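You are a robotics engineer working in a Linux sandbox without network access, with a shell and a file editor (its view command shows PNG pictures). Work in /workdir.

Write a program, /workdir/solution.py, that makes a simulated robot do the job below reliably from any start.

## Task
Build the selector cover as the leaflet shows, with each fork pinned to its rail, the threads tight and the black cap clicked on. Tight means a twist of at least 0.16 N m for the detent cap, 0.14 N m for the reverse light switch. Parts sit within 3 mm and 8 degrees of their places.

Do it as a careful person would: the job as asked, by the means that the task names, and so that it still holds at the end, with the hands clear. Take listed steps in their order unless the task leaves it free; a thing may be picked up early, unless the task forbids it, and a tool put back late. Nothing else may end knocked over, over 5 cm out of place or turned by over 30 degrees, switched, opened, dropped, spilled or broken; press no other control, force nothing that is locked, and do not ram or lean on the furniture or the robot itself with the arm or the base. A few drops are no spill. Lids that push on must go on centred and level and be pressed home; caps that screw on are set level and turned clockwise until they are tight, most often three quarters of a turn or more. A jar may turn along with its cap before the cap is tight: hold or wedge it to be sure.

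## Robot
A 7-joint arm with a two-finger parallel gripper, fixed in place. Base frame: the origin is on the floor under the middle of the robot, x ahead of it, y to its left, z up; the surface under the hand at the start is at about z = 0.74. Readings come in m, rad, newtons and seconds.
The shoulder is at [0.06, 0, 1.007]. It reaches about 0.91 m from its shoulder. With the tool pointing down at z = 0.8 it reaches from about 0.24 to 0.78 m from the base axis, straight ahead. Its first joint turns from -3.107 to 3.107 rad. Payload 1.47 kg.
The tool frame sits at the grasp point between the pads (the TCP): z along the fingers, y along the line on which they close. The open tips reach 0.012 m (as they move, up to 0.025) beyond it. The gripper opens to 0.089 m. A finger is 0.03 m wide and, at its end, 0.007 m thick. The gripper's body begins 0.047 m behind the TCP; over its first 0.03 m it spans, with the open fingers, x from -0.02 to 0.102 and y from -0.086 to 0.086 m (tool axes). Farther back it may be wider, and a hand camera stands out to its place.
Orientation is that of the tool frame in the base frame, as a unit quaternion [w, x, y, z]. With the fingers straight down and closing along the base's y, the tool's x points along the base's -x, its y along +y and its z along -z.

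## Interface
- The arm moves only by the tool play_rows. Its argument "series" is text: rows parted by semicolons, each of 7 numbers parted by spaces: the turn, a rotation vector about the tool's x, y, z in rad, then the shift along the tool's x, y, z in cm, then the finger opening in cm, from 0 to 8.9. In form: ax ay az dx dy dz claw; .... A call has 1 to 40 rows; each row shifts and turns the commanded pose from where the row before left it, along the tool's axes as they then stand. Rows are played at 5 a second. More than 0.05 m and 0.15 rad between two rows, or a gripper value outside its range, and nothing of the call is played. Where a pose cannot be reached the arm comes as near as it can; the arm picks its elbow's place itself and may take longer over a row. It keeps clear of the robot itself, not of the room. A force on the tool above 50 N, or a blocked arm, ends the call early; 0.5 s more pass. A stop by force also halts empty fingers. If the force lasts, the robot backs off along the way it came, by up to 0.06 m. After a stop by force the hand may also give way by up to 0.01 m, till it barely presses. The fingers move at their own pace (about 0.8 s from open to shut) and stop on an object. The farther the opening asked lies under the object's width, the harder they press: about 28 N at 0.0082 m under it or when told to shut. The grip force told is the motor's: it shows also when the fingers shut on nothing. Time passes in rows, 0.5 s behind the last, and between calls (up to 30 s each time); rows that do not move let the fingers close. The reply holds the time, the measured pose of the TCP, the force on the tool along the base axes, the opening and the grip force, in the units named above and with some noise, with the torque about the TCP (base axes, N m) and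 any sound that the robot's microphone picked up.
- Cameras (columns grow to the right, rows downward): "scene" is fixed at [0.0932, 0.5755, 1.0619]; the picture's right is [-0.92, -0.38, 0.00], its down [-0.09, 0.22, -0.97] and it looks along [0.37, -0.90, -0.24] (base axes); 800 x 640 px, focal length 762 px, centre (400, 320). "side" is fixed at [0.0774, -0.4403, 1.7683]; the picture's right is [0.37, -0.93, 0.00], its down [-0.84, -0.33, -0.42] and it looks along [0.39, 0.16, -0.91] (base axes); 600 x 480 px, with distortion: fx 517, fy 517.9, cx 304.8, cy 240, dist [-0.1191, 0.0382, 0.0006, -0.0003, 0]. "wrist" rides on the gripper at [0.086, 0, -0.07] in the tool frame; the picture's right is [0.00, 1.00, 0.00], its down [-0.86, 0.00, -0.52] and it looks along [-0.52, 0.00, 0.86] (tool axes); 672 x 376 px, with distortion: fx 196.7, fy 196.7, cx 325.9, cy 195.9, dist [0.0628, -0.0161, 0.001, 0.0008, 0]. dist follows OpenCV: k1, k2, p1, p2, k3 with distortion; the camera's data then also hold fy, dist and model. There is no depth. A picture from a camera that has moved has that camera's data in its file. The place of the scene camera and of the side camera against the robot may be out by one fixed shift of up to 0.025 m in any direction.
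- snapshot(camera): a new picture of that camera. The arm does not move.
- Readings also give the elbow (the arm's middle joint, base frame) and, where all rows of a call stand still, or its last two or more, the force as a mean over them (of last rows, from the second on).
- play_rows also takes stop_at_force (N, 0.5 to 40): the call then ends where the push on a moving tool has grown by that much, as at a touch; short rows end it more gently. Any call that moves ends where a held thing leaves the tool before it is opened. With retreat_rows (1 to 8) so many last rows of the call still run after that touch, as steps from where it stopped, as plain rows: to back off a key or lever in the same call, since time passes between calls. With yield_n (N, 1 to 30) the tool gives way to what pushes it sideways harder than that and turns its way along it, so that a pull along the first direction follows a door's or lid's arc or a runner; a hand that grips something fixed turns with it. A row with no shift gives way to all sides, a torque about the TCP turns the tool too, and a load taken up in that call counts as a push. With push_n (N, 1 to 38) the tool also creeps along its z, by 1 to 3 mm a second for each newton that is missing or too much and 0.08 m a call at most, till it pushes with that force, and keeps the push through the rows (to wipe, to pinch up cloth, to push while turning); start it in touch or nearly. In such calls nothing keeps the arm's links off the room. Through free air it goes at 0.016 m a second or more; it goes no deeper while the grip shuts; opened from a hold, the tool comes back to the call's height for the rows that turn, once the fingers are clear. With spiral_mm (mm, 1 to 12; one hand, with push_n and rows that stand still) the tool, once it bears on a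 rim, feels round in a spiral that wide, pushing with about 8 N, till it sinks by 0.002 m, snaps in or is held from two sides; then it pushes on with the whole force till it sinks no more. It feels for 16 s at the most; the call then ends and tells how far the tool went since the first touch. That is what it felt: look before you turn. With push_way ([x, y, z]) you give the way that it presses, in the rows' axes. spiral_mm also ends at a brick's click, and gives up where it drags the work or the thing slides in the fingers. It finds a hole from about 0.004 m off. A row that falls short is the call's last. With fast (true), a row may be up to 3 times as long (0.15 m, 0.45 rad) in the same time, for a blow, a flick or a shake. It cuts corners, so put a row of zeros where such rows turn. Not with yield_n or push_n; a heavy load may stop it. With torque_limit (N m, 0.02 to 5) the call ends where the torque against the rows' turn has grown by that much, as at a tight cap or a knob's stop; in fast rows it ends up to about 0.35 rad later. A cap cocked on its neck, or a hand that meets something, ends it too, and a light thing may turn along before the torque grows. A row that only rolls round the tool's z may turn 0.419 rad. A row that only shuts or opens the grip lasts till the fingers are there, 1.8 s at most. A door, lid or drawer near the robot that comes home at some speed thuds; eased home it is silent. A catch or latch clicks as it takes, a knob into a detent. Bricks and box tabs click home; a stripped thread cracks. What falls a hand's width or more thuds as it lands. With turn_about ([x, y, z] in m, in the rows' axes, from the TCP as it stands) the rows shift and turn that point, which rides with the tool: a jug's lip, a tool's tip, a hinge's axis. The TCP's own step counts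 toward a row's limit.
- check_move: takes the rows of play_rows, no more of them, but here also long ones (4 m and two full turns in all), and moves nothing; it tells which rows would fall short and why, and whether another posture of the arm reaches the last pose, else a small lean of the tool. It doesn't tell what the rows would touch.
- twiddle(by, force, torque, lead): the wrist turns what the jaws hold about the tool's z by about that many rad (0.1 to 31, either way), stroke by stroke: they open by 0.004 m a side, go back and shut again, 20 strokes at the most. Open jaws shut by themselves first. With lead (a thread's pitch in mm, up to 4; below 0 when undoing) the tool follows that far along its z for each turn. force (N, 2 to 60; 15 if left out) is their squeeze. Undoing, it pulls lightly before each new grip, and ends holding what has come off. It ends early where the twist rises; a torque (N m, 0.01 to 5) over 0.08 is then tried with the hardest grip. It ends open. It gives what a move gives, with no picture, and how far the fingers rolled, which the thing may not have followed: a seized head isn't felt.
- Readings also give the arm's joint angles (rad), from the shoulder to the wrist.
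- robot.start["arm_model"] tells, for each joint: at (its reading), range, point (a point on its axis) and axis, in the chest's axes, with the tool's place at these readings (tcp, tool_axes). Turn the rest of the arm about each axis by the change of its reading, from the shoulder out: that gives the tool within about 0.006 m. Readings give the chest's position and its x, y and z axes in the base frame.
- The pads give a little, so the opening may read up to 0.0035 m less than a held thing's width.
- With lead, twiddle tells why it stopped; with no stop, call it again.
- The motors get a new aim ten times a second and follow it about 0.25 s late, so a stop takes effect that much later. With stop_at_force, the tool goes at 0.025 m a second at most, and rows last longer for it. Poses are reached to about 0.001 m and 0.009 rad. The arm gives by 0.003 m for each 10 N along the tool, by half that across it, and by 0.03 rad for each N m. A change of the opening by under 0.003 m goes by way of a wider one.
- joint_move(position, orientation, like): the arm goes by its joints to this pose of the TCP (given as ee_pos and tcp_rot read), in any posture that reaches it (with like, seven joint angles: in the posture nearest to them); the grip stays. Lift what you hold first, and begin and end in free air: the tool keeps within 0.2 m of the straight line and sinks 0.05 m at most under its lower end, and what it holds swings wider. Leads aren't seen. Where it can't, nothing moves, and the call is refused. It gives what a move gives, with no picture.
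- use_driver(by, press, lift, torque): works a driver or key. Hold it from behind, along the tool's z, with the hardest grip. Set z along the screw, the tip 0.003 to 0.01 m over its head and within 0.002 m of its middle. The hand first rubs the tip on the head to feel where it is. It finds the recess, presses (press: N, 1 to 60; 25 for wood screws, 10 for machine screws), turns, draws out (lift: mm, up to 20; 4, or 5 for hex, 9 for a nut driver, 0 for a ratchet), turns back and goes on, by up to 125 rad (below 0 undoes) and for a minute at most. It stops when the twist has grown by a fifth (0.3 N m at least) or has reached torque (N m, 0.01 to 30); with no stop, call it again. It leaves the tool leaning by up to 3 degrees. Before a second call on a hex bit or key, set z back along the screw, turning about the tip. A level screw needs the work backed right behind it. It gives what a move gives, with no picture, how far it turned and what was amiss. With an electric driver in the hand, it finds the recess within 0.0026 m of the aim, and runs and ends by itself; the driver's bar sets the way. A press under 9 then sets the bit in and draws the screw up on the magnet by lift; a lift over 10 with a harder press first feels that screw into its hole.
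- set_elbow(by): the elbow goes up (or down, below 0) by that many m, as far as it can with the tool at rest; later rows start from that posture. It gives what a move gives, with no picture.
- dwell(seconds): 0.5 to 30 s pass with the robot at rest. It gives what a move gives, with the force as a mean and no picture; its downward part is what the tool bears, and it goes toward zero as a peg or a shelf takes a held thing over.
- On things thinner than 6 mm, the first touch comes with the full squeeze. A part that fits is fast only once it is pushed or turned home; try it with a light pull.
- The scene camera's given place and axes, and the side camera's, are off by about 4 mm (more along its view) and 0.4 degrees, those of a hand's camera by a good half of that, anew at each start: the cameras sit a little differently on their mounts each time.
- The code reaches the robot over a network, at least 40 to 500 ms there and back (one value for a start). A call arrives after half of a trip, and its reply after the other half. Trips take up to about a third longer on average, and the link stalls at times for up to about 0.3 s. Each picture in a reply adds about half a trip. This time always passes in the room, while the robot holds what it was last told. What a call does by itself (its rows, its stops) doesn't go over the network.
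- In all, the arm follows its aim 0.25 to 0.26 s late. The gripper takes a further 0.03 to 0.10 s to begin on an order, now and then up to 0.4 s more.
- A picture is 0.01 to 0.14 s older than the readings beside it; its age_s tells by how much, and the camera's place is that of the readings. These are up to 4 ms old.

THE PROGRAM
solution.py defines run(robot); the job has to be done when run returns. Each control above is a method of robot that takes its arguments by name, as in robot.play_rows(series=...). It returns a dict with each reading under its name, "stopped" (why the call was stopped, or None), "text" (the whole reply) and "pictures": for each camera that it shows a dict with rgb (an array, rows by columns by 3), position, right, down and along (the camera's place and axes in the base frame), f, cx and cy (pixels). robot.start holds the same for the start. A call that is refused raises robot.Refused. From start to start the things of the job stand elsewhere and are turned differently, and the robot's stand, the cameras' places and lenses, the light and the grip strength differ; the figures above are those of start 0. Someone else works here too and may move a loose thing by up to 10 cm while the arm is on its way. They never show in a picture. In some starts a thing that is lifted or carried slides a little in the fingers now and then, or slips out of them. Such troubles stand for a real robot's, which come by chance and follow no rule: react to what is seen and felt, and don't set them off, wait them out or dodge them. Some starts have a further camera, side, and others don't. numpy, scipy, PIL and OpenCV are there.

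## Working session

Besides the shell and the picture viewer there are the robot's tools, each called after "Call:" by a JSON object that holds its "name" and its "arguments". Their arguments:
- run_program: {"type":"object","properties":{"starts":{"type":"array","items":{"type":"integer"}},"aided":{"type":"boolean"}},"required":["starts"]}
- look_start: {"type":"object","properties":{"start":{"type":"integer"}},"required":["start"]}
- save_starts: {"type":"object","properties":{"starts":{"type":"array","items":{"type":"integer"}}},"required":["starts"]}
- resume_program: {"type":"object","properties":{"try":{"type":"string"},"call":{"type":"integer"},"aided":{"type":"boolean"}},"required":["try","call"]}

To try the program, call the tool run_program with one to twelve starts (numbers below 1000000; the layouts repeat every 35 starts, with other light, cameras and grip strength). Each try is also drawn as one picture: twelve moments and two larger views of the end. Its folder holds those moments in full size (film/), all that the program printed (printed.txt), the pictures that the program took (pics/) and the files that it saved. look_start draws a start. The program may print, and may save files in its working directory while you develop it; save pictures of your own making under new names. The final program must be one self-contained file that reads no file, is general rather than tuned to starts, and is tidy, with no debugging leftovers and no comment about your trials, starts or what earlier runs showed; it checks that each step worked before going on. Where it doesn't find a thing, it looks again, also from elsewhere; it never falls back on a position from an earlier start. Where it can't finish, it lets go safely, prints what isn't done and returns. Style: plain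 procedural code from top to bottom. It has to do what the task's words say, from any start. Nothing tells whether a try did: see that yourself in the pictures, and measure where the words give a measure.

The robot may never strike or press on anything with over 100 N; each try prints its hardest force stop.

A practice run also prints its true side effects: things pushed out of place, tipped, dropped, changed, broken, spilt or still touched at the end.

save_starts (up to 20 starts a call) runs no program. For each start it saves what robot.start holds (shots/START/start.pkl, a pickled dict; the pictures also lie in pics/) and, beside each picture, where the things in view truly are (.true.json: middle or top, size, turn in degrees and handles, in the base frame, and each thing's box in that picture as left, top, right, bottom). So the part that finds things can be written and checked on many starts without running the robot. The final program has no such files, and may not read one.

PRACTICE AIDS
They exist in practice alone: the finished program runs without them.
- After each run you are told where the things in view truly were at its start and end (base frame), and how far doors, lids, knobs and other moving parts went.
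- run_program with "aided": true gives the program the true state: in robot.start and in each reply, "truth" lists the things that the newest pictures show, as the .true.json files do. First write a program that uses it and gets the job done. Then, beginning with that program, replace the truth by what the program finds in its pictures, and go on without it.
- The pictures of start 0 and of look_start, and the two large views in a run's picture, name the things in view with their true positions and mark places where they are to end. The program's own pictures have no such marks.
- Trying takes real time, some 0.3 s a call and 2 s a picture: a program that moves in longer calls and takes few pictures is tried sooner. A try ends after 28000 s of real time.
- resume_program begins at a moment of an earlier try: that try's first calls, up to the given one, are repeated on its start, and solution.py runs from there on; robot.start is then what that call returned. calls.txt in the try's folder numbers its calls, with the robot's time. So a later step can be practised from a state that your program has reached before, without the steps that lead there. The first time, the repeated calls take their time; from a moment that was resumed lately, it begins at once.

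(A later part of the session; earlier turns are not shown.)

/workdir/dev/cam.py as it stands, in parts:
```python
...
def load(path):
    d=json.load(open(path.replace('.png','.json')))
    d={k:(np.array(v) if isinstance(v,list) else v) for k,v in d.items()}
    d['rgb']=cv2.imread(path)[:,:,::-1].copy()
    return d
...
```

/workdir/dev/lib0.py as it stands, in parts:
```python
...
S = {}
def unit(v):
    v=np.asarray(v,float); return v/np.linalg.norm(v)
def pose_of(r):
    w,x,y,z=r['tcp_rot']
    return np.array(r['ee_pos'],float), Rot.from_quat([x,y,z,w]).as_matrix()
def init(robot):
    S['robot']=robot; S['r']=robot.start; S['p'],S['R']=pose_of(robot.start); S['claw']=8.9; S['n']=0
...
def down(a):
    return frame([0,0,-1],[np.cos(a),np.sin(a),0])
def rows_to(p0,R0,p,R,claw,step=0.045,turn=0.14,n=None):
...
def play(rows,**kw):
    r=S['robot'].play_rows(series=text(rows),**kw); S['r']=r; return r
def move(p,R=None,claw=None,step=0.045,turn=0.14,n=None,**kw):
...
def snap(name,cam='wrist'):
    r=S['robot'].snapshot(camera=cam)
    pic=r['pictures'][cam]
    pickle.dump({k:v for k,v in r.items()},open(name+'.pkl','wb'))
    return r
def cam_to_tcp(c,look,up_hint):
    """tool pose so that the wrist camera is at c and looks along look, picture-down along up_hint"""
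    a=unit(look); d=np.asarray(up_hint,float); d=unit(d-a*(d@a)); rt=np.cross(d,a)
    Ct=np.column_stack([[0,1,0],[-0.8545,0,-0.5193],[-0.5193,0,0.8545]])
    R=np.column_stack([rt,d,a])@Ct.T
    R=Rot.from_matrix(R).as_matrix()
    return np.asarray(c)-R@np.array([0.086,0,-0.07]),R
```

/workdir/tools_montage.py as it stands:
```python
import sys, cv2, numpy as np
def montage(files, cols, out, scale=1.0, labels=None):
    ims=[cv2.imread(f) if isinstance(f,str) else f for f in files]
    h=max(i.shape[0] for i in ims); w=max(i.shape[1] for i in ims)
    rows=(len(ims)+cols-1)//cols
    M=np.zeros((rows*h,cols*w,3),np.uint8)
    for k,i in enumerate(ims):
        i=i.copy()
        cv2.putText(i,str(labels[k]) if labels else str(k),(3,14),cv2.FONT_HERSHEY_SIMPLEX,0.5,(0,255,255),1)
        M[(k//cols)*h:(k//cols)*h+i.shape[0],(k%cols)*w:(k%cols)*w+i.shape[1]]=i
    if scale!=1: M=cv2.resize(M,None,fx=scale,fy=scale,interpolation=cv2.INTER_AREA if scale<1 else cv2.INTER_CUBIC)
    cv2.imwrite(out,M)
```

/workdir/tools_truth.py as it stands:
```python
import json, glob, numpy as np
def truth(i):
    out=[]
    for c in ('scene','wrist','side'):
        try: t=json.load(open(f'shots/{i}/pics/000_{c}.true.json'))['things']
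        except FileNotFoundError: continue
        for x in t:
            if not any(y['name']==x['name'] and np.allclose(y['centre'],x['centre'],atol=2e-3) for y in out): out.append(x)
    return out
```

```bash
cd /workdir && python3 -c "
import pickle, numpy as np
from scipy.spatial.transform import Rotation as Rot
from tools_truth import *
A=[];P=[]
for i in range(35):
    s=pickle.load(open(f'shots/{i}/start.pkl','rb')); w=s['pictures']['wrist']
    q=s['tcp_rot']; R=Rot.from_quat(q[1:]+q[:1]).as_matrix()
    A.append(R.T@np.column_stack([w['right'],w['down'],w['along']])); P.append(R.T@(w['position']-s['ee_pos']))
    far=[(x['name'],round(float(np.hypot(x['centre'][0]-.06,x['centre'][1])),2),x['tilt']) for x in truth(i)]
    print(i,[f for f in far if f[1]>0.715 or f[1]<0.25])
print(np.mean(A,0),np.mean(P,0),np.std(P,0))
"
cat >> dev/lib0.py <<'EOF'

def fk(q):
    m=S['robot'].start['arm_model']
    R=np.eye(3);t=np.zeros(3);pts=[];axs=[]
    for a,p,d in zip(np.array(m['axis']),np.array(m['point']),np.asarray(q)-m['at']):
        a=a/np.linalg.norm(a)
        pts.append(R@p+t);axs.append(R@a)
        Q=cv2.Rodrigues(a*d)[0]
        t=t+R@(p-Q@p);R=R@Q
    c=np.array(S['robot'].start['chest position'])
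    return R@m['tcp']+t+c,R@np.array(m['tool_axes']).T,np.array(pts)+c,np.array(axs)
def ik(p,R,q,iters=60):
    q=np.array(q,float);lim=np.array(S['robot'].start['arm_model']['range'])
    for k in range(iters):
        t,Q,pts,axs=fk(q)
        e=np.r_[p-t,0.3*Rot.from_matrix(R@Q.T).as_rotvec()]
        J=np.vstack([np.cross(axs,t-pts).T,0.3*axs.T])
        Ji=J.T@np.linalg.inv(J@J.T+1e-4*np.eye(6))
        n=np.zeros(7);n[2]=-0.5*q[2]
        d=Ji@e+(np.eye(7)-Ji@J)@n*(k<iters-10)
        q+=d*min(1,0.4/max(1e-9,np.abs(d).max()))
        q[6]=(q[6]+np.pi)%(2*np.pi)-np.pi
        q=np.clip(q,lim[:,0]+0.08,lim[:,1]-0.08) if k>iters//2 else np.r_[np.clip(q[:6],lim[:6,0]+0.08,lim[:6,1]-0.08),q[6]]
    t,Q,_,_=fk(q)
    return q,np.linalg.norm(p-t)+0.3*np.linalg.norm(Rot.from_matrix(R@Q.T).as_rotvec())
def ik0(p,R):
    az=np.arctan2(p[1],p[0]-0.06)
    return ik(p,R,[az,0.3,0,1.7,0,1.1,0])
def jmove(p,R):
    q,e=ik0(np.asarray(p,float),R)
    x,y,z,w=Rot.from_matrix(R).as_quat()
    try:
        r=S['robot'].joint_move(position=[float(v) for v in p],orientation=[float(v) for v in (w,x,y,z)],like=[float(v) for v in q])
    except S['robot'].Refused as ex:
        print('refused',ex,np.round(q,2),e); return None
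    S['r']=r
    p1,R1=pose_of(r)
    print('jmove err',np.round((p1-p)*1000,1),np.round(Rot.from_matrix(R1@R.T).as_rotvec()*1000,1),r['stopped'],r['t'],r['joint angles'],np.round(q,2),round(e,4))
    return r
EOF
cat > dev/ex2.py <<'EOF'
def show(tag,r):
    print(tag,r['t'],r['ee_pos'],r['tcp_rot'],r['force'],r['grip_width'],r['gripper_force'],'fk',np.round((fk(r['joint angles'])[0]-r['ee_pos'])*1000,1))
def run(robot):
    init(robot)
    show('start',robot.start)
    show('big',play([[0,0,0,0,4,1,8.9]]*4))
    for i in range(2): show('zero',play([[0,0,0,0,0,0,8.9]]))
    for i in range(6): show('x+0.2mm',play([[0,0,0,-0.02,0,0,8.9]]))
    for i in range(4): show('x-0.5mm',play([[0,0,0,0.05,0,0,8.9]]))
    for i in range(4): show('y+0.5mm',play([[0,0,0,0,0.05,0,8.9]]))
    for i in range(4): show('y-0.5mm',play([[0,0,0,0,-0.05,0,8.9]]))
    for i in range(4): show('z-0.5mm',play([[0,0,0,0,0,0.05,8.9]]))
    for i in range(3): show('x+20mm',play([[0,0,0,-2,0,0,8.9]]))
    for i in range(3): show('x-20mm',play([[0,0,0,0.5,0,0,8.9]]*4))
    for k,c in enumerate([6,4,2,1,0]):
        show('claw',play([[0,0,0,0,0,0,c]])); snap('claw%d'%k)
    play([[0,0,0,0,0,0,8.9]])
    A=np.array([0.735,0.035,0.742]);B=np.array([0.648,-0.41,0.742]);C=np.array([0.788,-0.438,0.99])
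    ex=unit(B-A);ey=unit(C-B-ex*((C-B)@ex));n=np.cross(ex,ey);print(n)
    k=0
    for u,v in [(0.12,0.2),(0.23,0.2),(0.33,0.2),(0.33,0.12),(0.12,0.12),(0.12,0.07),(0.28,0.07),(0.36,0.07)]:
        look=-n+[0,0,-0.25]
        p,R=cam_to_tcp(A+ex*u+ey*v+n*0.155,look,[0,0,-1])
        print('tcp dist',(p-A)@n,p)
        if k==0: jmove(p+n*0.05,R)
        move(p,R); snap('l%d'%k);k+=1
EOF
cat dev/lib0.py dev/ex2.py > solution.py
```

```text
0 [('fork pin', 0.22, 90), ('selector rail', 0.75, 1), ('detent plunger', 0.8, 0)]
1 [('fork pin', 0.8, 0), ('reverse light switch', 0.76, 0), ('breather cap', 0.78, 0)]
2 [('fork pin', 0.83, 0), ('detent plunger', 0.76, 0), ('detent cap', 0.75, 0)]
3 [('selector rail', 0.84, 5), ('fork pin', 0.74, 0), ('breather cap', 0.81, 0)]
4 [('small shift fork', 0.81, 0), ('detent spring', 0.75, 0), ('interlock plunger', 0.73, 0)]
5 [('selector rail', 0.73, 1), ('interlock plunger', 0.8, 0)]
6 [('detent plunger', 0.72, 0), ('breather cap', 0.74, 0)]
7 []
8 []
9 [('small shift fork', 0.77, 0), ('detent spring', 0.77, 0), ('reverse light switch', 0.74, 0)]
10 [('detent plunger', 0.75, 0), ('detent cap', 0.75, 0)]
11 [('fork pin', 0.24, 0), ('fork pin', 0.74, 90)]
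12 [('big shift fork', 0.74, 0), ('detent plunger', 0.74, 0), ('reverse light switch', 0.86, 0)]
13 [('small shift fork', 0.76, 0), ('selector rail', 0.74, 90), ('reverse light switch', 0.77, 90)]
14 []
15 [('selector rail', 0.73, 0), ('detent plunger', 0.74, 90)]
16 []
17 [('detent spring', 0.72, 0), ('detent cap', 0.76, 91)]
18 [('detent plunger', 0.8, 0), ('detent spring', 0.72, 0), ('fork pin', 0.24, 0), ('reverse light switch', 0.23, 0)]
19 [('selector rail', 0.75, 6), ('detent spring', 0.72, 0)]
20 []
21 [('selector rail', 0.81, 1)]
22 [('detent spring', 0.22, 0)]
23 []
24 [('detent spring', 0.22, 0), ('fork pin', 0.77, 90), ('detent cap', 0.76, 0)]
25 [('selector rail', 0.75, 90), ('detent spring', 0.83, 0), ('detent cap', 0.75, 0)]
26 [('detent spring', 0.72, 0)]
27 [('selector rail', 0.77, 3), ('detent plunger', 0.79, 0)]
28 [('selector rail', 0.77, 1), ('detent cap', 0.83, 0)]
29 [('detent cap', 0.72, 91)]
30 [('selector rail', 0.72, 5), ('detent cap', 0.78, 0), ('reverse light switch', 0.74, 0)]
31 [('selector rail', 0.72, 90), ('reverse light switch', 0.77, 0), ('breather cap', 0.73, 0)]
32 [('fork pin', 0.81, 0), ('detent plunger', 0.76, 0), ('detent spring', 0.8, 0), ('detent cap', 0.73, 0)]
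33 []
34 []
[[ 2.22765572e-04 -8.55926494e-01 -5.17097110e-01]
 [ 1.00000002e+00  1.23931247e-04  2.05714334e-04]
 [-1.08571337e-04 -5.17096793e-01  8.55926671e-01]] [ 8.56417167e-02 -1.75142996e-05 -7.03820646e-02] [0.00024788 0.00017849 0.00016567]
```

Call:
{"name": "run_program", "arguments": {"starts": [0]}}

```text
start 0: the program ran to its end; ended at 58 s after 59 calls; force stops 1, the hardest at 50 N; side effects: none; picture: runs/005_start0/film.png
truly, at the start (base frame, m): selector cover middle [0.524, -0.335, 0.771], turned -94.0 degrees; big shift fork middle [0.374, 0.118, 0.771], turned 179.0 degrees; selector rail middle [0.392, -0.044, 0.758], turned -177.0 degrees; fork pin middle [0.276, 0.034, 0.747], turned -2.0 degrees; detent plunger middle [0.417, -0.405, 0.759], turned -94.0 degrees; detent spring middle [0.361, 0.08, 0.745], turned -180.0 degrees; small shift fork middle [0.397, -0.458, 0.768], turned 12.0 degrees; selector rail middle [0.477, -0.623, 0.758], turned 32.0 degrees; fork pin middle [0.361, -0.389, 0.757], turned -102.0 degrees; detent plunger middle [0.598, -0.59, 0.759], turned -85.0 degrees; detent spring middle [0.271, -0.334, 0.748], turned 165.0 degrees; interlock plunger middle [0.589, -0.046, 0.747], turned 62.0 degrees; detent cap middle [0.291, -0.217, 0.759], turned -177.0 degrees; detent cap middle [0.5, -0.497, 0.769], turned -38.0 degrees; reverse light switch middle [0.292, -0.395, 0.76], turned 119.0 degrees; breather cap middle [0.38, -0.35, 0.747], turned 86.0 degrees
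truly, at the end (base frame, m): selector cover middle [0.524, -0.335, 0.771], turned -94.0 degrees; big shift fork middle [0.381, 0.17, 0.771], turned 152.0 degrees; selector rail middle [0.411, 0.032, 0.758], turned -179.0 degrees; fork pin middle [0.276, 0.034, 0.747], turned -2.0 degrees; detent plunger middle [0.417, -0.405, 0.759], turned -94.0 degrees; detent spring middle [0.269, 0.164, 0.745], turned -6.0 degrees; small shift fork middle [0.397, -0.458, 0.768], turned 12.0 degrees; selector rail middle [0.477, -0.623, 0.758], turned 32.0 degrees; fork pin middle [0.361, -0.389, 0.757], turned -102.0 degrees; detent plunger middle [0.598, -0.59, 0.759], turned -85.0 degrees; detent spring middle [0.271, -0.334, 0.748], turned 165.0 degrees; interlock plunger middle [0.589, -0.046, 0.747], turned 62.0 degrees; detent cap middle [0.291, -0.217, 0.759], turned -177.0 degrees; detent cap middle [0.5, -0.497, 0.769], turned -38.0 degrees; reverse light switch middle [0.292, -0.395, 0.76], turned 119.0 degrees; breather cap middle [0.38, -0.35, 0.747], turned 86.0 degrees
 0.0] [-0.3, 0.2, -0.5] 0.0887 0.1 fk [-0.2 -0.5 -0.3]
claw 32.9 [0.4276, -0.1585, 1.0082] [0.0, 0.0, 1.0, 0.0] [-1.1, -0.4, -0.4] 0.0599 0.1 fk [-0.6 -0.5 -0. ]
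claw 34.4 [0.4276, -0.1585, 1.0082] [0.0, 0.0, 1.0, 0.0] [-0.2, -0.7, 0.3] 0.0402 0.1 fk [-0.6 -0.5 -0. ]
claw 35.9 [0.4276, -0.1585, 1.0082] [0.0, 0.0, 1.0, 0.0] [0.9, -0.3, -0.5] 0.0201 0.1 fk [-0.6 -0.5 -0. ]
claw 37.4 [0.4276, -0.1585, 1.0082] [0.0, 0.0, 1.0, 0.0] [-0.1, -0.2, -0.1] 0.0101 0.0 fk [-0.6 -0.5 -0. ]
claw 38.9 [0.4276, -0.1585, 1.0082] [0.0, 0.0, 1.0, 0.0] [0.0, 0.5, -0.6] 0.0 22.6 fk [-0.6 -0.5 -0. ]
[-0.85054511  0.16628635  0.4989207 ]
tcp dist 0.05942831270742576 [ 0.7318248  -0.08665107  0.8962461 ]
jmove err [-0.3  0.2 -0.3] [-1.8  1.5 -0.2] None 44.6 [0.787, 1.114, -1.098, 2.251, 0.026, -1.115, 0.937] [-0.07  0.68 -0.    2.23  0.13 -1.17 -0.03] 0.0
move err [1.7 0.4 0.7] [-1.7 -0.   2.8] None 45.7 [0.675, 1.204, -1.035, 2.049, 0.063, -1.047, 0.935] []
tcp dist 0.05942831270742578 [ 0.71071876 -0.19460724  0.8962461 ]
move err [-0.1  0.1 -1.3] [7.2 3.5 2. ] None 47.4 [0.408, 1.255, -1.075, 1.976, -0.105, -1.216, 1.031] []
tcp dist 0.05942831270742577 [ 0.69153145 -0.29274922  0.8962461 ]
move err [-0.8  0.1 -0.9] [ 0.9 -0.3 -0.3] None 49.1 [0.138, 1.312, -1.091, 1.805, -0.213, -1.311, 1.079] []
tcp dist 0.059428312707425844 [ 0.6523594  -0.28509086  0.82691429]
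move err [-2.7 -0.7  2.4] [-5.9 -6.6 -5.6] None 50.6 [0.131, 1.436, -1.004, 1.876, -0.066, -1.442, 0.998] []
tcp dist 0.05942831270742583 [ 0.69265275 -0.07899272  0.82691429]
move err [ 0.9 -1.8  4.6] [-2.7 -8.4 -0.1] None 52.7 [0.648, 1.29, -0.873, 2.105, 0.236, -1.19, 0.836] []
tcp dist 0.059428312707425796 [ 0.66817022 -0.07420624  0.78358191]
move err [24.7 -8.1 50.9] [ -6.7 -18.   -2.6] stopped in row 2: the arm was blocked (hand on something outside); the commanded pose is now the measured one 54.1 [0.644, 1.286, -0.871, 2.107, 0.244, -1.201, 0.827] []
tcp dist 0.05942831270742585 [ 0.63747052 -0.2312334   0.78358191]
move err [26.  70.6 24. ] [ -2.2 -14.1  -4.5] stopped in row 4: the arm was blocked; the commanded pose is now the measured one 55.9 [0.45, 1.396, -0.89, 2.068, 0.157, -1.361, 0.908] []
tcp dist 0.0594283127074258 [ 0.62212068 -0.30974698  0.78358191]
move err [30.3 90.6 22.2] [ 0.1 -8.7 -0.3] stopped in row 3: the force on the tool passed its limit at 50 N (the readings are from after the stop); the commanded pose is now the measured one 57.6 [0.29, 1.438, -0.925, 1.988, 0.061, -1.429, 0.942] []
```

```bash
cd /workdir; head -36 runs/005_start0/printed.txt; python3 -c "
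from tools_montage import *
import glob
f=sorted(glob.glob('runs/005_start0/pics/*wrist.png'))[6:]
ims=[cv2.imread(x)[0:300,130:530] for x in f[:6]]
montage(ims,2,'tmp/m1.png',2.4)
"
```

```text
start 0.0 [0.4287, -0.3184, 1.0502] [0.0, -0.001, 1.0, 0.0] [0.4, 0.9, 0.3] 0.0887 0.0 fk [-0.4 -0.  -0.6]
big 1.6 [0.4285, -0.1588, 1.009] [0.0, -0.001, 1.0, -0.001] [-0.3, -0.2, 0.7] 0.0887 0.1 fk [-0.3  0.2 -0.5]
zero 2.6 [0.4287, -0.1592, 1.0091] [0.0, -0.001, 1.0, 0.0] [0.0, 0.7, -0.8] 0.0887 0.1 fk [-0.3 -0.4 -0.5]
zero 3.5 [0.4287, -0.1592, 1.0091] [0.0, -0.001, 1.0, 0.0] [0.2, 0.3, 0.3] 0.0887 0.1 fk [-0.3 -0.4  0.3]
x+0.2mm 4.5 [0.4287, -0.1592, 1.0091] [0.0, -0.001, 1.0, 0.0] [-0.9, 0.6, -0.3] 0.0887 0.0 fk [-0.3 -0.4  0.3]
x+0.2mm 5.4 [0.4297, -0.1588, 1.0102] [0.0, -0.001, 1.0, 0.0] [-0.4, 0.0, -0.3] 0.0887 0.1 fk [-0.5 -0.2 -0.6]
x+0.2mm 6.3 [0.4296, -0.1588, 1.01] [0.0, 0.0, 1.0, 0.0] [0.8, -0.1, -0.4] 0.0887 0.0 fk [-0.4 -0.2 -0.4]
x+0.2mm 7.2 [0.4292, -0.1578, 1.0102] [0.0, -0.001, 1.0, 0.0] [0.5, 0.4, -0.5] 0.0887 0.0 fk [-0.2 -0.2  0.2]
x+0.2mm 8.2 [0.4292, -0.1579, 1.0102] [0.0, 0.0, 1.0, 0.0] [0.2, 1.0, 0.4] 0.0887 0.1 fk [-0.2 -0.1  0.2]
x+0.2mm 9.1 [0.4292, -0.1579, 1.0102] [0.0, 0.0, 1.0, 0.0] [-0.4, -0.7, 0.0] 0.0887 0.0 fk [-0.2 -0.1  0.2]
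x-0.5mm 10.1 [0.4292, -0.1579, 1.0102] [0.0, 0.0, 1.0, 0.0] [0.7, -0.1, 1.0] 0.0887 0.2 fk [-0.2 -0.1  0.2]
x-0.5mm 11.0 [0.4292, -0.1579, 1.0102] [0.0, 0.0, 1.0, 0.0] [0.4, -0.2, -0.2] 0.0887 0.0 fk [-0.2 -0.1  0.2]
x-0.5mm 11.9 [0.4292, -0.1579, 1.0102] [0.0, 0.0, 1.0, 0.0] [-0.6, -0.5, 0.0] 0.0887 0.0 fk [-0.2 -0.1  0.2]
x-0.5mm 12.9 [0.4281, -0.1582, 1.01] [0.0, 0.0, 1.0, 0.0] [0.3, 0.5, -0.3] 0.0887 0.0 fk [-0.1  0.1 -0.1]
y+0.5mm 13.8 [0.4279, -0.1572, 1.0101] [0.0, -0.001, 1.0, 0.0] [-0.5, 0.8, -0.6] 0.0887 0.0 fk [-0.3 -0.3  0.1]
y+0.5mm 14.8 [0.4279, -0.1573, 1.0101] [0.0, -0.001, 1.0, 0.0] [0.2, 0.3, -0.4] 0.0887 0.1 fk [-0.3 -0.2  0.1]
y+0.5mm 15.7 [0.4279, -0.1573, 1.0101] [0.0, 0.0, 1.0, 0.0] [-1.1, 0.5, 0.0] 0.0887 0.0 fk [-0.3 -0.2  0.1]
y+0.5mm 16.6 [0.4273, -0.1564, 1.0101] [0.0, -0.001, 1.0, 0.0] [0.5, 0.1, -0.4] 0.0887 0.0 fk [ 0.1 -0.2  0.1]
y-0.5mm 17.6 [0.428, -0.1571, 1.01] [0.0, -0.001, 1.0, 0.0] [0.5, 0.2, -0.3] 0.0887 0.1 fk [-0.4 -0.4  0.2]
y-0.5mm 18.5 [0.4279, -0.1574, 1.0101] [0.0, 0.0, 1.0, 0.0] [0.4, -0.6, 0.0] 0.0887 0.1 fk [-0.3 -0.1  0.1]
y-0.5mm 19.4 [0.4279, -0.1574, 1.0101] [0.0, 0.0, 1.0, 0.0] [-0.1, -0.4, -1.0] 0.0887 0.0 fk [-0.3 -0.1  0.1]
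y-0.5mm 20.4 [0.4282, -0.1586, 1.0101] [0.0, 0.0, 1.0, 0.0] [0.8, -0.4, -0.1] 0.0887 0.0 fk [-0.2  0.5 -0.2]
z-0.5mm 21.3 [0.4282, -0.1585, 1.0101] [0.0, 0.0, 1.0, 0.0] [0.8, 0.1, -0.5] 0.0887 0.0 fk [-0.2  0.4 -0.2]
z-0.5mm 22.2 [0.4282, -0.1585, 1.0101] [0.0, 0.0, 1.0, 0.0] [-0.7, 0.1, 1.0] 0.0887 0.0 fk [-0.2  0.4 -0.2]
z-0.5mm 23.2 [0.428, -0.1584, 1.009] [0.0, 0.0, 1.0, 0.0] [-0.3, -0.5, 0.7] 0.0887 0.0 fk [0.4 0.1 0.3]
z-0.5mm 24.1 [0.428, -0.1584, 1.0079] [0.0, 0.0, 1.0, 0.0] [-0.2, -0.5, -0.3] 0.0887 0.1 fk [-0.1  0.3 -0. ]
x+20mm 25.0 [0.4475, -0.1587, 1.0078] [0.0, -0.001, 1.0, 0.0] [1.0, -0.4, 0.4] 0.0887 0.0 fk [ 0.  -0.1  0.3]
x+20mm 26.0 [0.4681, -0.1582, 1.0082] [-0.001, -0.001, 1.0, 0.0] [-0.1, 0.3, -0.2] 0.0887 0.1 fk [ 0.2 -0.2  0.4]
x+20mm 26.9 [0.4884, -0.1583, 1.0073] [-0.001, -0.001, 1.0, 0.0] [0.3, 0.0, -0.5] 0.0887 0.1 fk [-0.1 -0.1 -0.2]
x-20mm 28.5 [0.4676, -0.1589, 1.0076] [0.001, 0.0, 1.0, 0.0] [0.2, -0.5, -1.0] 0.0887 0.1 fk [-0.1 -0.1  0.1]
x-20mm 30.0 [0.4473, -0.1578, 1.0085] [0.0, 0.0, 1.0, 0.0] [-0.6, 0.7, 0.4] 0.0887 0.0 fk [-0.   0.  -0.4]
x-20mm 31.5 [0.4274, -0.1586, 1.0082] [0.001, 0.0, 1.0, 0.0] [-0.3, 0.2, -0.5] 0.0887 0.1 fk [-0.2 -0.5 -0.3]
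claw 32.9 [0.4276, -0.1585, 1.0082] [0.0, 0.0, 1.0, 0.0] [-1.1, -0.4, -0.4] 0.0599 0.1 fk [-0.6 -0.5 -0. ]
claw 34.4 [0.4276, -0.1585, 1.0082] [0.0, 0.0, 1.0, 0.0] [-0.2, -0.7, 0.3] 0.0402 0.1 fk [-0.6 -0.5 -0. ]
claw 35.9 [0.4276, -0.1585, 1.0082] [0.0, 0.0, 1.0, 0.0] [0.9, -0.3, -0.5] 0.0201 0.1 fk [-0.6 -0.5 -0. ]
claw 37.4 [0.4276, -0.1585, 1.0082] [0.0, 0.0, 1.0, 0.0] [-0.1, -0.2, -0.1] 0.0101 0.0 fk [-0.6 -0.5 -0. ]
```

View /workdir/tmp/m1.png

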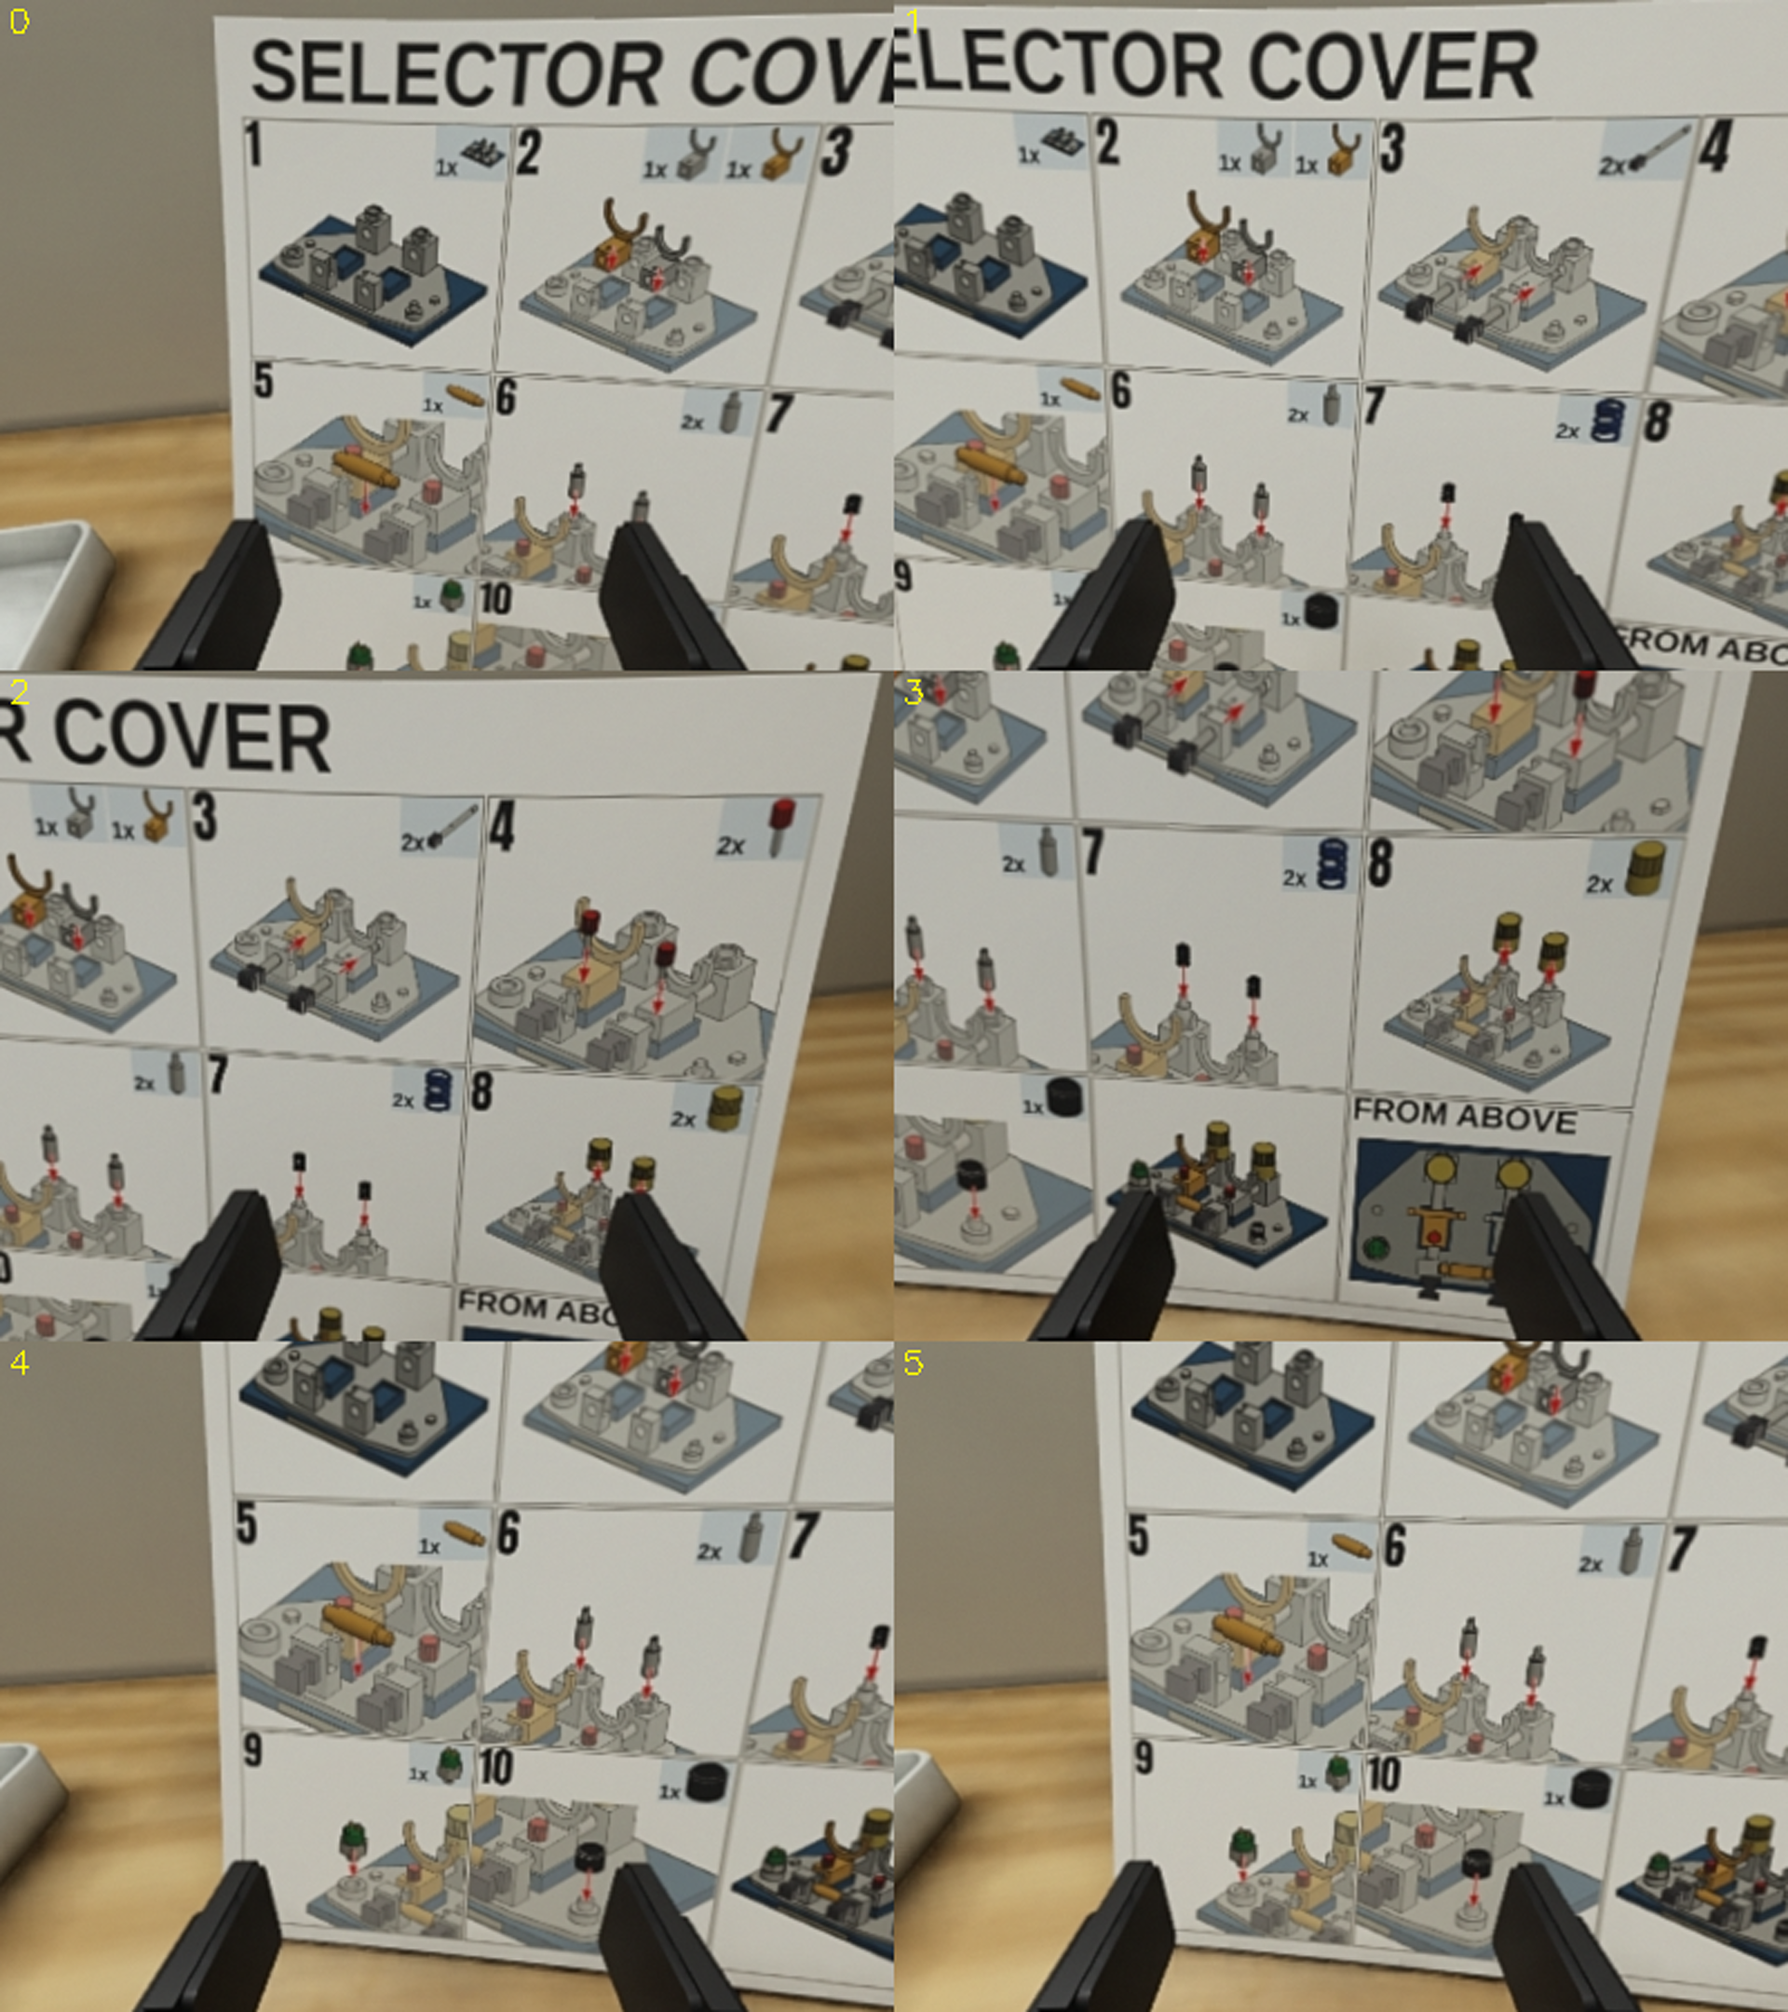

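```bash
cd /workdir && cat > dev/lib1.py <<'EOF'

def go(p=None,R=None,claw=None,step=0.045,turn=0.14,n=None,quiet=True,**kw):
    """move relative to the tracked commanded pose"""
    p0,R0=S['p'],S['R']
    R=R0 if R is None else R
    p=p0 if p is None else np.asarray(p,float)
    if claw is not None: S['claw']=claw
    rows=rows_to(p0,R0,p,R,S['claw'],step,turn,n)
    for i in range(0,len(rows),40):
        r=play(rows[i:i+40],**kw)
        if r['stopped']: break
    S['p'],S['R']=p,R
    p1,R1=pose_of(r)
    if r['stopped'] or 'push_n' in kw: S['p'],S['R']=p1,R1
    if not quiet or r['stopped'] or np.linalg.norm(p1-p)>0.003:
        print('go',np.round(p1,4),'err',np.round((p1-p)*1000,1),np.round(Rot.from_matrix(R1@R.T).as_rotvec()*1000,1),r['stopped'],r['t'],r['joint angles'],'F',r['force'],'w',r['grip_width'],r['gripper_force'])
    return r
def azim(p): return np.arctan2(p[1],p[0]-0.06)
def wrap(a): return (a+np.pi)%(2*np.pi)-np.pi
def travel(p,yaw):
    """tool-down move that keeps joint 7 in range"""
    p0,R0=S['p'],S['R']; p=np.asarray(p,float)
    a0,a1=azim(p0),azim(p)
    s0=wrap(np.arctan2(R0[1,0],R0[0,0])-a0); s1=wrap(yaw-a1)
    r0,r1=np.hypot(p0[0]-.06,p0[1]),np.hypot(p[0]-.06,p[1])
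    n=int(max(1,np.ceil((abs(a1-a0)*max(r0,r1)+abs(r1-r0)+abs(p[2]-p0[2]))/0.045),np.ceil(abs(a1+s1-a0-s0)/0.14)))
    rows=[]
    for k in range(1,n+1):
        f=k/n;a=a0+(a1-a0)*f;r=r0+(r1-r0)*f
        pk=np.array([.06+r*np.cos(a),r*np.sin(a),p0[2]+(p[2]-p0[2])*f]);Rk=down(a+s0+(s1-s0)*f)
        rows+=rows_to(p0,R0,pk,Rk,S['claw'],0.049,0.149);p0,R0=pk,Rk
    for i in range(0,len(rows),40): r=play(rows[i:i+40])
    S['p'],S['R']=p0,R0
    p1,R1=pose_of(r)
    if r['stopped'] or np.linalg.norm(p1-p)>0.003: print('travel',np.round((p1-p)*1000,1),r['stopped'],r['joint angles'])
    return r
def best_yaw(p,yaw):
    c=[yaw,yaw+np.pi]
    return min(c,key=lambda y:abs(abs(wrap(y-azim(p)))-1.9)+10*(abs(wrap(y-azim(p)))>2.9))
def grip(c):
    S['claw']=c
    r=play([[0,0,0,0,0,0,c]]*2); print('grip',c,r['grip_width'],r['gripper_force'],r.get('mean force')); return r
def thing(name,k=0):
    return [t for t in S['robot'].start['truth'] if t['name']==name][k]
EOF
cat > dev/ex3.py <<'EOF'
def run(robot):
    init(robot)
    travel([0.37,-0.25,0.9],np.pi/2)
    go([0.37,-0.26,0.80])
    for i in range(14):
        r=go(S['p']+[0.0002,0,0]); print(r['ee_pos'],np.round(S['p'],4),r['joint angles'])
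    for c in [8.9,7,5,3,1.5,0.5]:
        grip(c)
        go([0.37,-0.26,0.772])
        r=go([0.37,-0.26,0.745],step=0.001,stop_at_force=3)
        r=robot.dwell(seconds=0.6); print(c,r['ee_pos'],r['mean force'] if 'mean force' in r else r['force'])
        if c==8.9: print(r['text'])
        go([0.37,-0.26,0.78])
    show=np.array([0.0932,0.5755,1.0619])+0.17*np.array([0.3725,-0.8977,-0.2355])
    jobs=[('fork pin',1,0.770+0.018,None,3),('detent plunger',0,0.765+0.02,None,3),('detent spring',1,0.75+0.021,None,3),('detent cap',0,0.768+0.018,None,5),
      ('reverse light switch',0,0.77+0.018,np.radians(119),5),('breather cap',0,0.749+0.02,None,4),('interlock plunger',0,0.745+0.022,np.radians(62),3),('selector rail',0,0.755+0.022,np.radians(93),3),('big shift fork',0,0.755+0.018,np.radians(179+90),4.5)]
    for name,k,z,yaw,op in jobs:
        t=thing(name,k);c=np.array(t['centre'])
        yaw=best_yaw(c,np.pi/2 if yaw is None else yaw)
        if name=='detent cap': yaw=best_yaw(c,0.5)
        tag=name.replace(' ','_')
        go([S['p'][0],S['p'][1],0.9],claw=op)
        travel([c[0],c[1],0.9],yaw)
        go([c[0],c[1],0.82]); snap(tag+'_above')
        go([c[0],c[1],z],step=0.01,stop_at_force=5)
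        snap(tag+'_at')
        grip(0)
        go([c[0],c[1],0.9],step=0.02); snap(tag+'_held')
        for j,a in enumerate([-1.2+np.pi/2,-1.2+np.pi/4,-1.2+0.4*np.pi*2]):
            travel(show+[0,0,0.03],a+np.pi/2 if False else a+np.pi/2)
            snap(tag+'_show%d'%j,'scene')
        travel([c[0],c[1],0.9],yaw)
        go([c[0],c[1],z+0.01])
        go([c[0],c[1],z-0.002],step=0.002,stop_at_force=3)
        grip(op)
EOF
cat dev/lib0.py dev/lib1.py dev/ex3.py > solution.py
```

```text
(no output)
```

Call:
{"name": "run_program", "arguments": {"starts": [0], "aided": true}}

```text
start 0: the program ran to its end; ended at 364 s after 217 calls; force stops 0; side effects: none; picture: runs/006_start0/film.png
truly, at the start (base frame, m): selector cover middle [0.524, -0.335, 0.771], turned -94.0 degrees; big shift fork middle [0.374, 0.118, 0.771], turned 179.0 degrees; selector rail middle [0.392, -0.044, 0.758], turned -177.0 degrees; fork pin middle [0.276, 0.034, 0.747], turned -2.0 degrees; detent plunger middle [0.417, -0.405, 0.759], turned -94.0 degrees; detent spring middle [0.361, 0.08, 0.745], turned -180.0 degrees; small shift fork middle [0.397, -0.458, 0.768], turned 12.0 degrees; selector rail middle [0.477, -0.623, 0.758], turned 32.0 degrees; fork pin middle [0.361, -0.389, 0.757], turned -102.0 degrees; detent plunger middle [0.598, -0.59, 0.759], turned -85.0 degrees; detent spring middle [0.271, -0.334, 0.748], turned 165.0 degrees; interlock plunger middle [0.589, -0.046, 0.747], turned 62.0 degrees; detent cap middle [0.291, -0.217, 0.759], turned -177.0 degrees; detent cap middle [0.5, -0.497, 0.769], turned -38.0 degrees; reverse light switch middle [0.292, -0.395, 0.76], turned 119.0 degrees; breather cap middle [0.38, -0.35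, 0.747], turned 86.0 degrees
truly, at the end (base frame, m): selector cover middle [0.524, -0.335, 0.771], turned -94.0 degrees; big shift fork middle [0.374, 0.118, 0.771], turned 179.0 degrees; selector rail middle [0.392, -0.044, 0.758], turned -177.0 degrees; fork pin middle [0.276, 0.034, 0.747], turned -2.0 degrees; detent plunger middle [0.339, 0.277, 0.746], turned -22.0 degrees; detent spring middle [0.361, 0.08, 0.745], turned -180.0 degrees; small shift fork middle [0.397, -0.458, 0.768], turned 12.0 degrees; selector rail middle [0.477, -0.623, 0.758], turned 32.0 degrees; fork pin middle [0.336, -0.359, 0.757], turned 165.0 degrees; detent plunger middle [0.598, -0.59, 0.759], turned -85.0 degrees; detent spring middle [0.271, -0.334, 0.748], turned 165.0 degrees; interlock plunger middle [0.589, -0.046, 0.747], turned 62.0 degrees; detent cap middle [0.291, -0.217, 0.759], turned -177.0 degrees; detent cap middle [0.5, -0.497, 0.769], turned -38.0 degrees; reverse light switch middle [0.292, -0.395, 0.76], turned 119.0 degrees; breather cap middle [0.38, -0.35, 0.747], turned 86.0 degrees
2.5 [-0.11, 0.04, -0.13]
go [-0.4279  0.5109  0.9023] err [-819.9  554.9    2.3] [   -4.1    21.1 -2251.4] None 304.4 [2.0, 1.342, 1.578, 0.611, -1.452, 1.745, -3.032] F [-0.9, 0.2, 0.1] w 0.0002 22.3
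travel [-120.4  -45.7   -3.7] None [0.955, 1.85, 2.724, 1.977, -1.354, 2.71, -3.063]
travel [-120.4  -45.3   -4.2] None [0.7, 1.707, 2.508, 2.0, -1.241, 2.457, -2.374]
travel [-120.9  -45.6   -4.1] None [0.967, 1.854, 2.731, 1.974, -1.36, 2.723, -3.06]
travel [-5.802e+02  7.129e+02 -1.000e-01] None [1.744, 1.449, 2.117, 0.41, -2.035, 1.873, -3.039]
go [-0.1892  0.6711  0.7869] err [-5.812e+02  7.151e+02 -1.000e-01] [   -6.7    29.6 -2756.3] None 319.5 [1.543, 1.646, 1.885, 0.742, -1.861, 1.703, -2.899] F [-0.1, 0.2, 0.4] w 0.0002 22.5
go [-0.1886  0.6716  0.7758] err [-580.6  715.6    0.8] [   -6.7    29.6 -2756.3] None 321.6 [1.541, 1.66, 1.873, 0.74, -1.861, 1.684, -2.901] F [-0.5, 0.0, -0.4] w 0.0002 22.6
grip 3 0.0301 0.0 [0.19, -0.06, 0.1]
go [-0.1884  0.6692  0.9033] err [-580.4  713.2    3.3] [  -12.8    35.4 -2756.2] None 324.7 [1.714, 1.417, 1.934, 0.429, -1.84, 1.833, -3.018] F [-0.4, -1.4, -0.3] w 0.0448 0.0
travel [-484.3  409.5   -1. ] None [0.983, 1.74, 2.073, 1.719, -1.696, 2.066, 0.684]
go [-0.1094  0.5307  0.8198] err [-4.834e+02  4.127e+02 -2.000e-01] [   -5.7    29.8 -2754.2] None 331.2 [0.874, 1.714, 1.826, 1.78, -1.676, 1.831, 0.679] F [-0.5, 0.4, -0.3] w 0.0448 0.0
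go [-0.1101  0.5291  0.7717] err [-484.1  411.1   -1.3] [   -7.7    31.8 -2754.1] None 334.2 [0.841, 1.717, 1.702, 1.801, -1.698, 1.712, 0.682] F [0.0, 0.4, -0.6] w 0.0448 0.1
grip 0 0.0 21.0 [-0.07, 0.06, 0.08]
go [-0.1109  0.5262  0.8983] err [-484.9  408.2   -1.7] [   -9.7    29.9 -2754.2] None 338.2 [0.897, 1.545, 1.895, 1.721, -1.506, 1.868, 0.691] F [0.1, -0.2, 0.7] w 0.0 21.0
travel [ 52.1 -98.8  -9.3] None [0.311, 1.822, 2.63, 2.054, -1.229, 2.587, -3.06]
travel [ 52.5 -99.   -9.6] None [0.141, 1.716, 2.499, 2.073, -1.169, 2.423, -2.356]
travel [ 51.3 -98.6  -9.5] None [0.447, 1.881, 2.735, 2.039, -1.271, 2.716, -3.06]
travel [-212.9  579.7   -1.9] None [1.093, 1.44, 1.873, 0.63, -1.731, 1.838, 0.663]
go [0.1588 0.7015 0.7804] err [-215.2  583.5   -2.6] [  19.2  -15.6 2647. ] None 359.7 [0.997, 1.644, 1.826, 0.812, -1.794, 1.686, 0.726] F [0.9, 0.6, 0.2] w 0.0 21.2
go [0.1586 0.7007 0.7687] err [-215.4  582.7   -2.3] [  19.2  -15.6 2647. ] None 361.8 [0.986, 1.662, 1.81, 0.829, -1.794, 1.669, 0.733] F [-0.2, -0.1, 0.2] w 0.0 21.1
grip 4.5 0.0456 0.0 [0.07, 0.19, 0.21]
```

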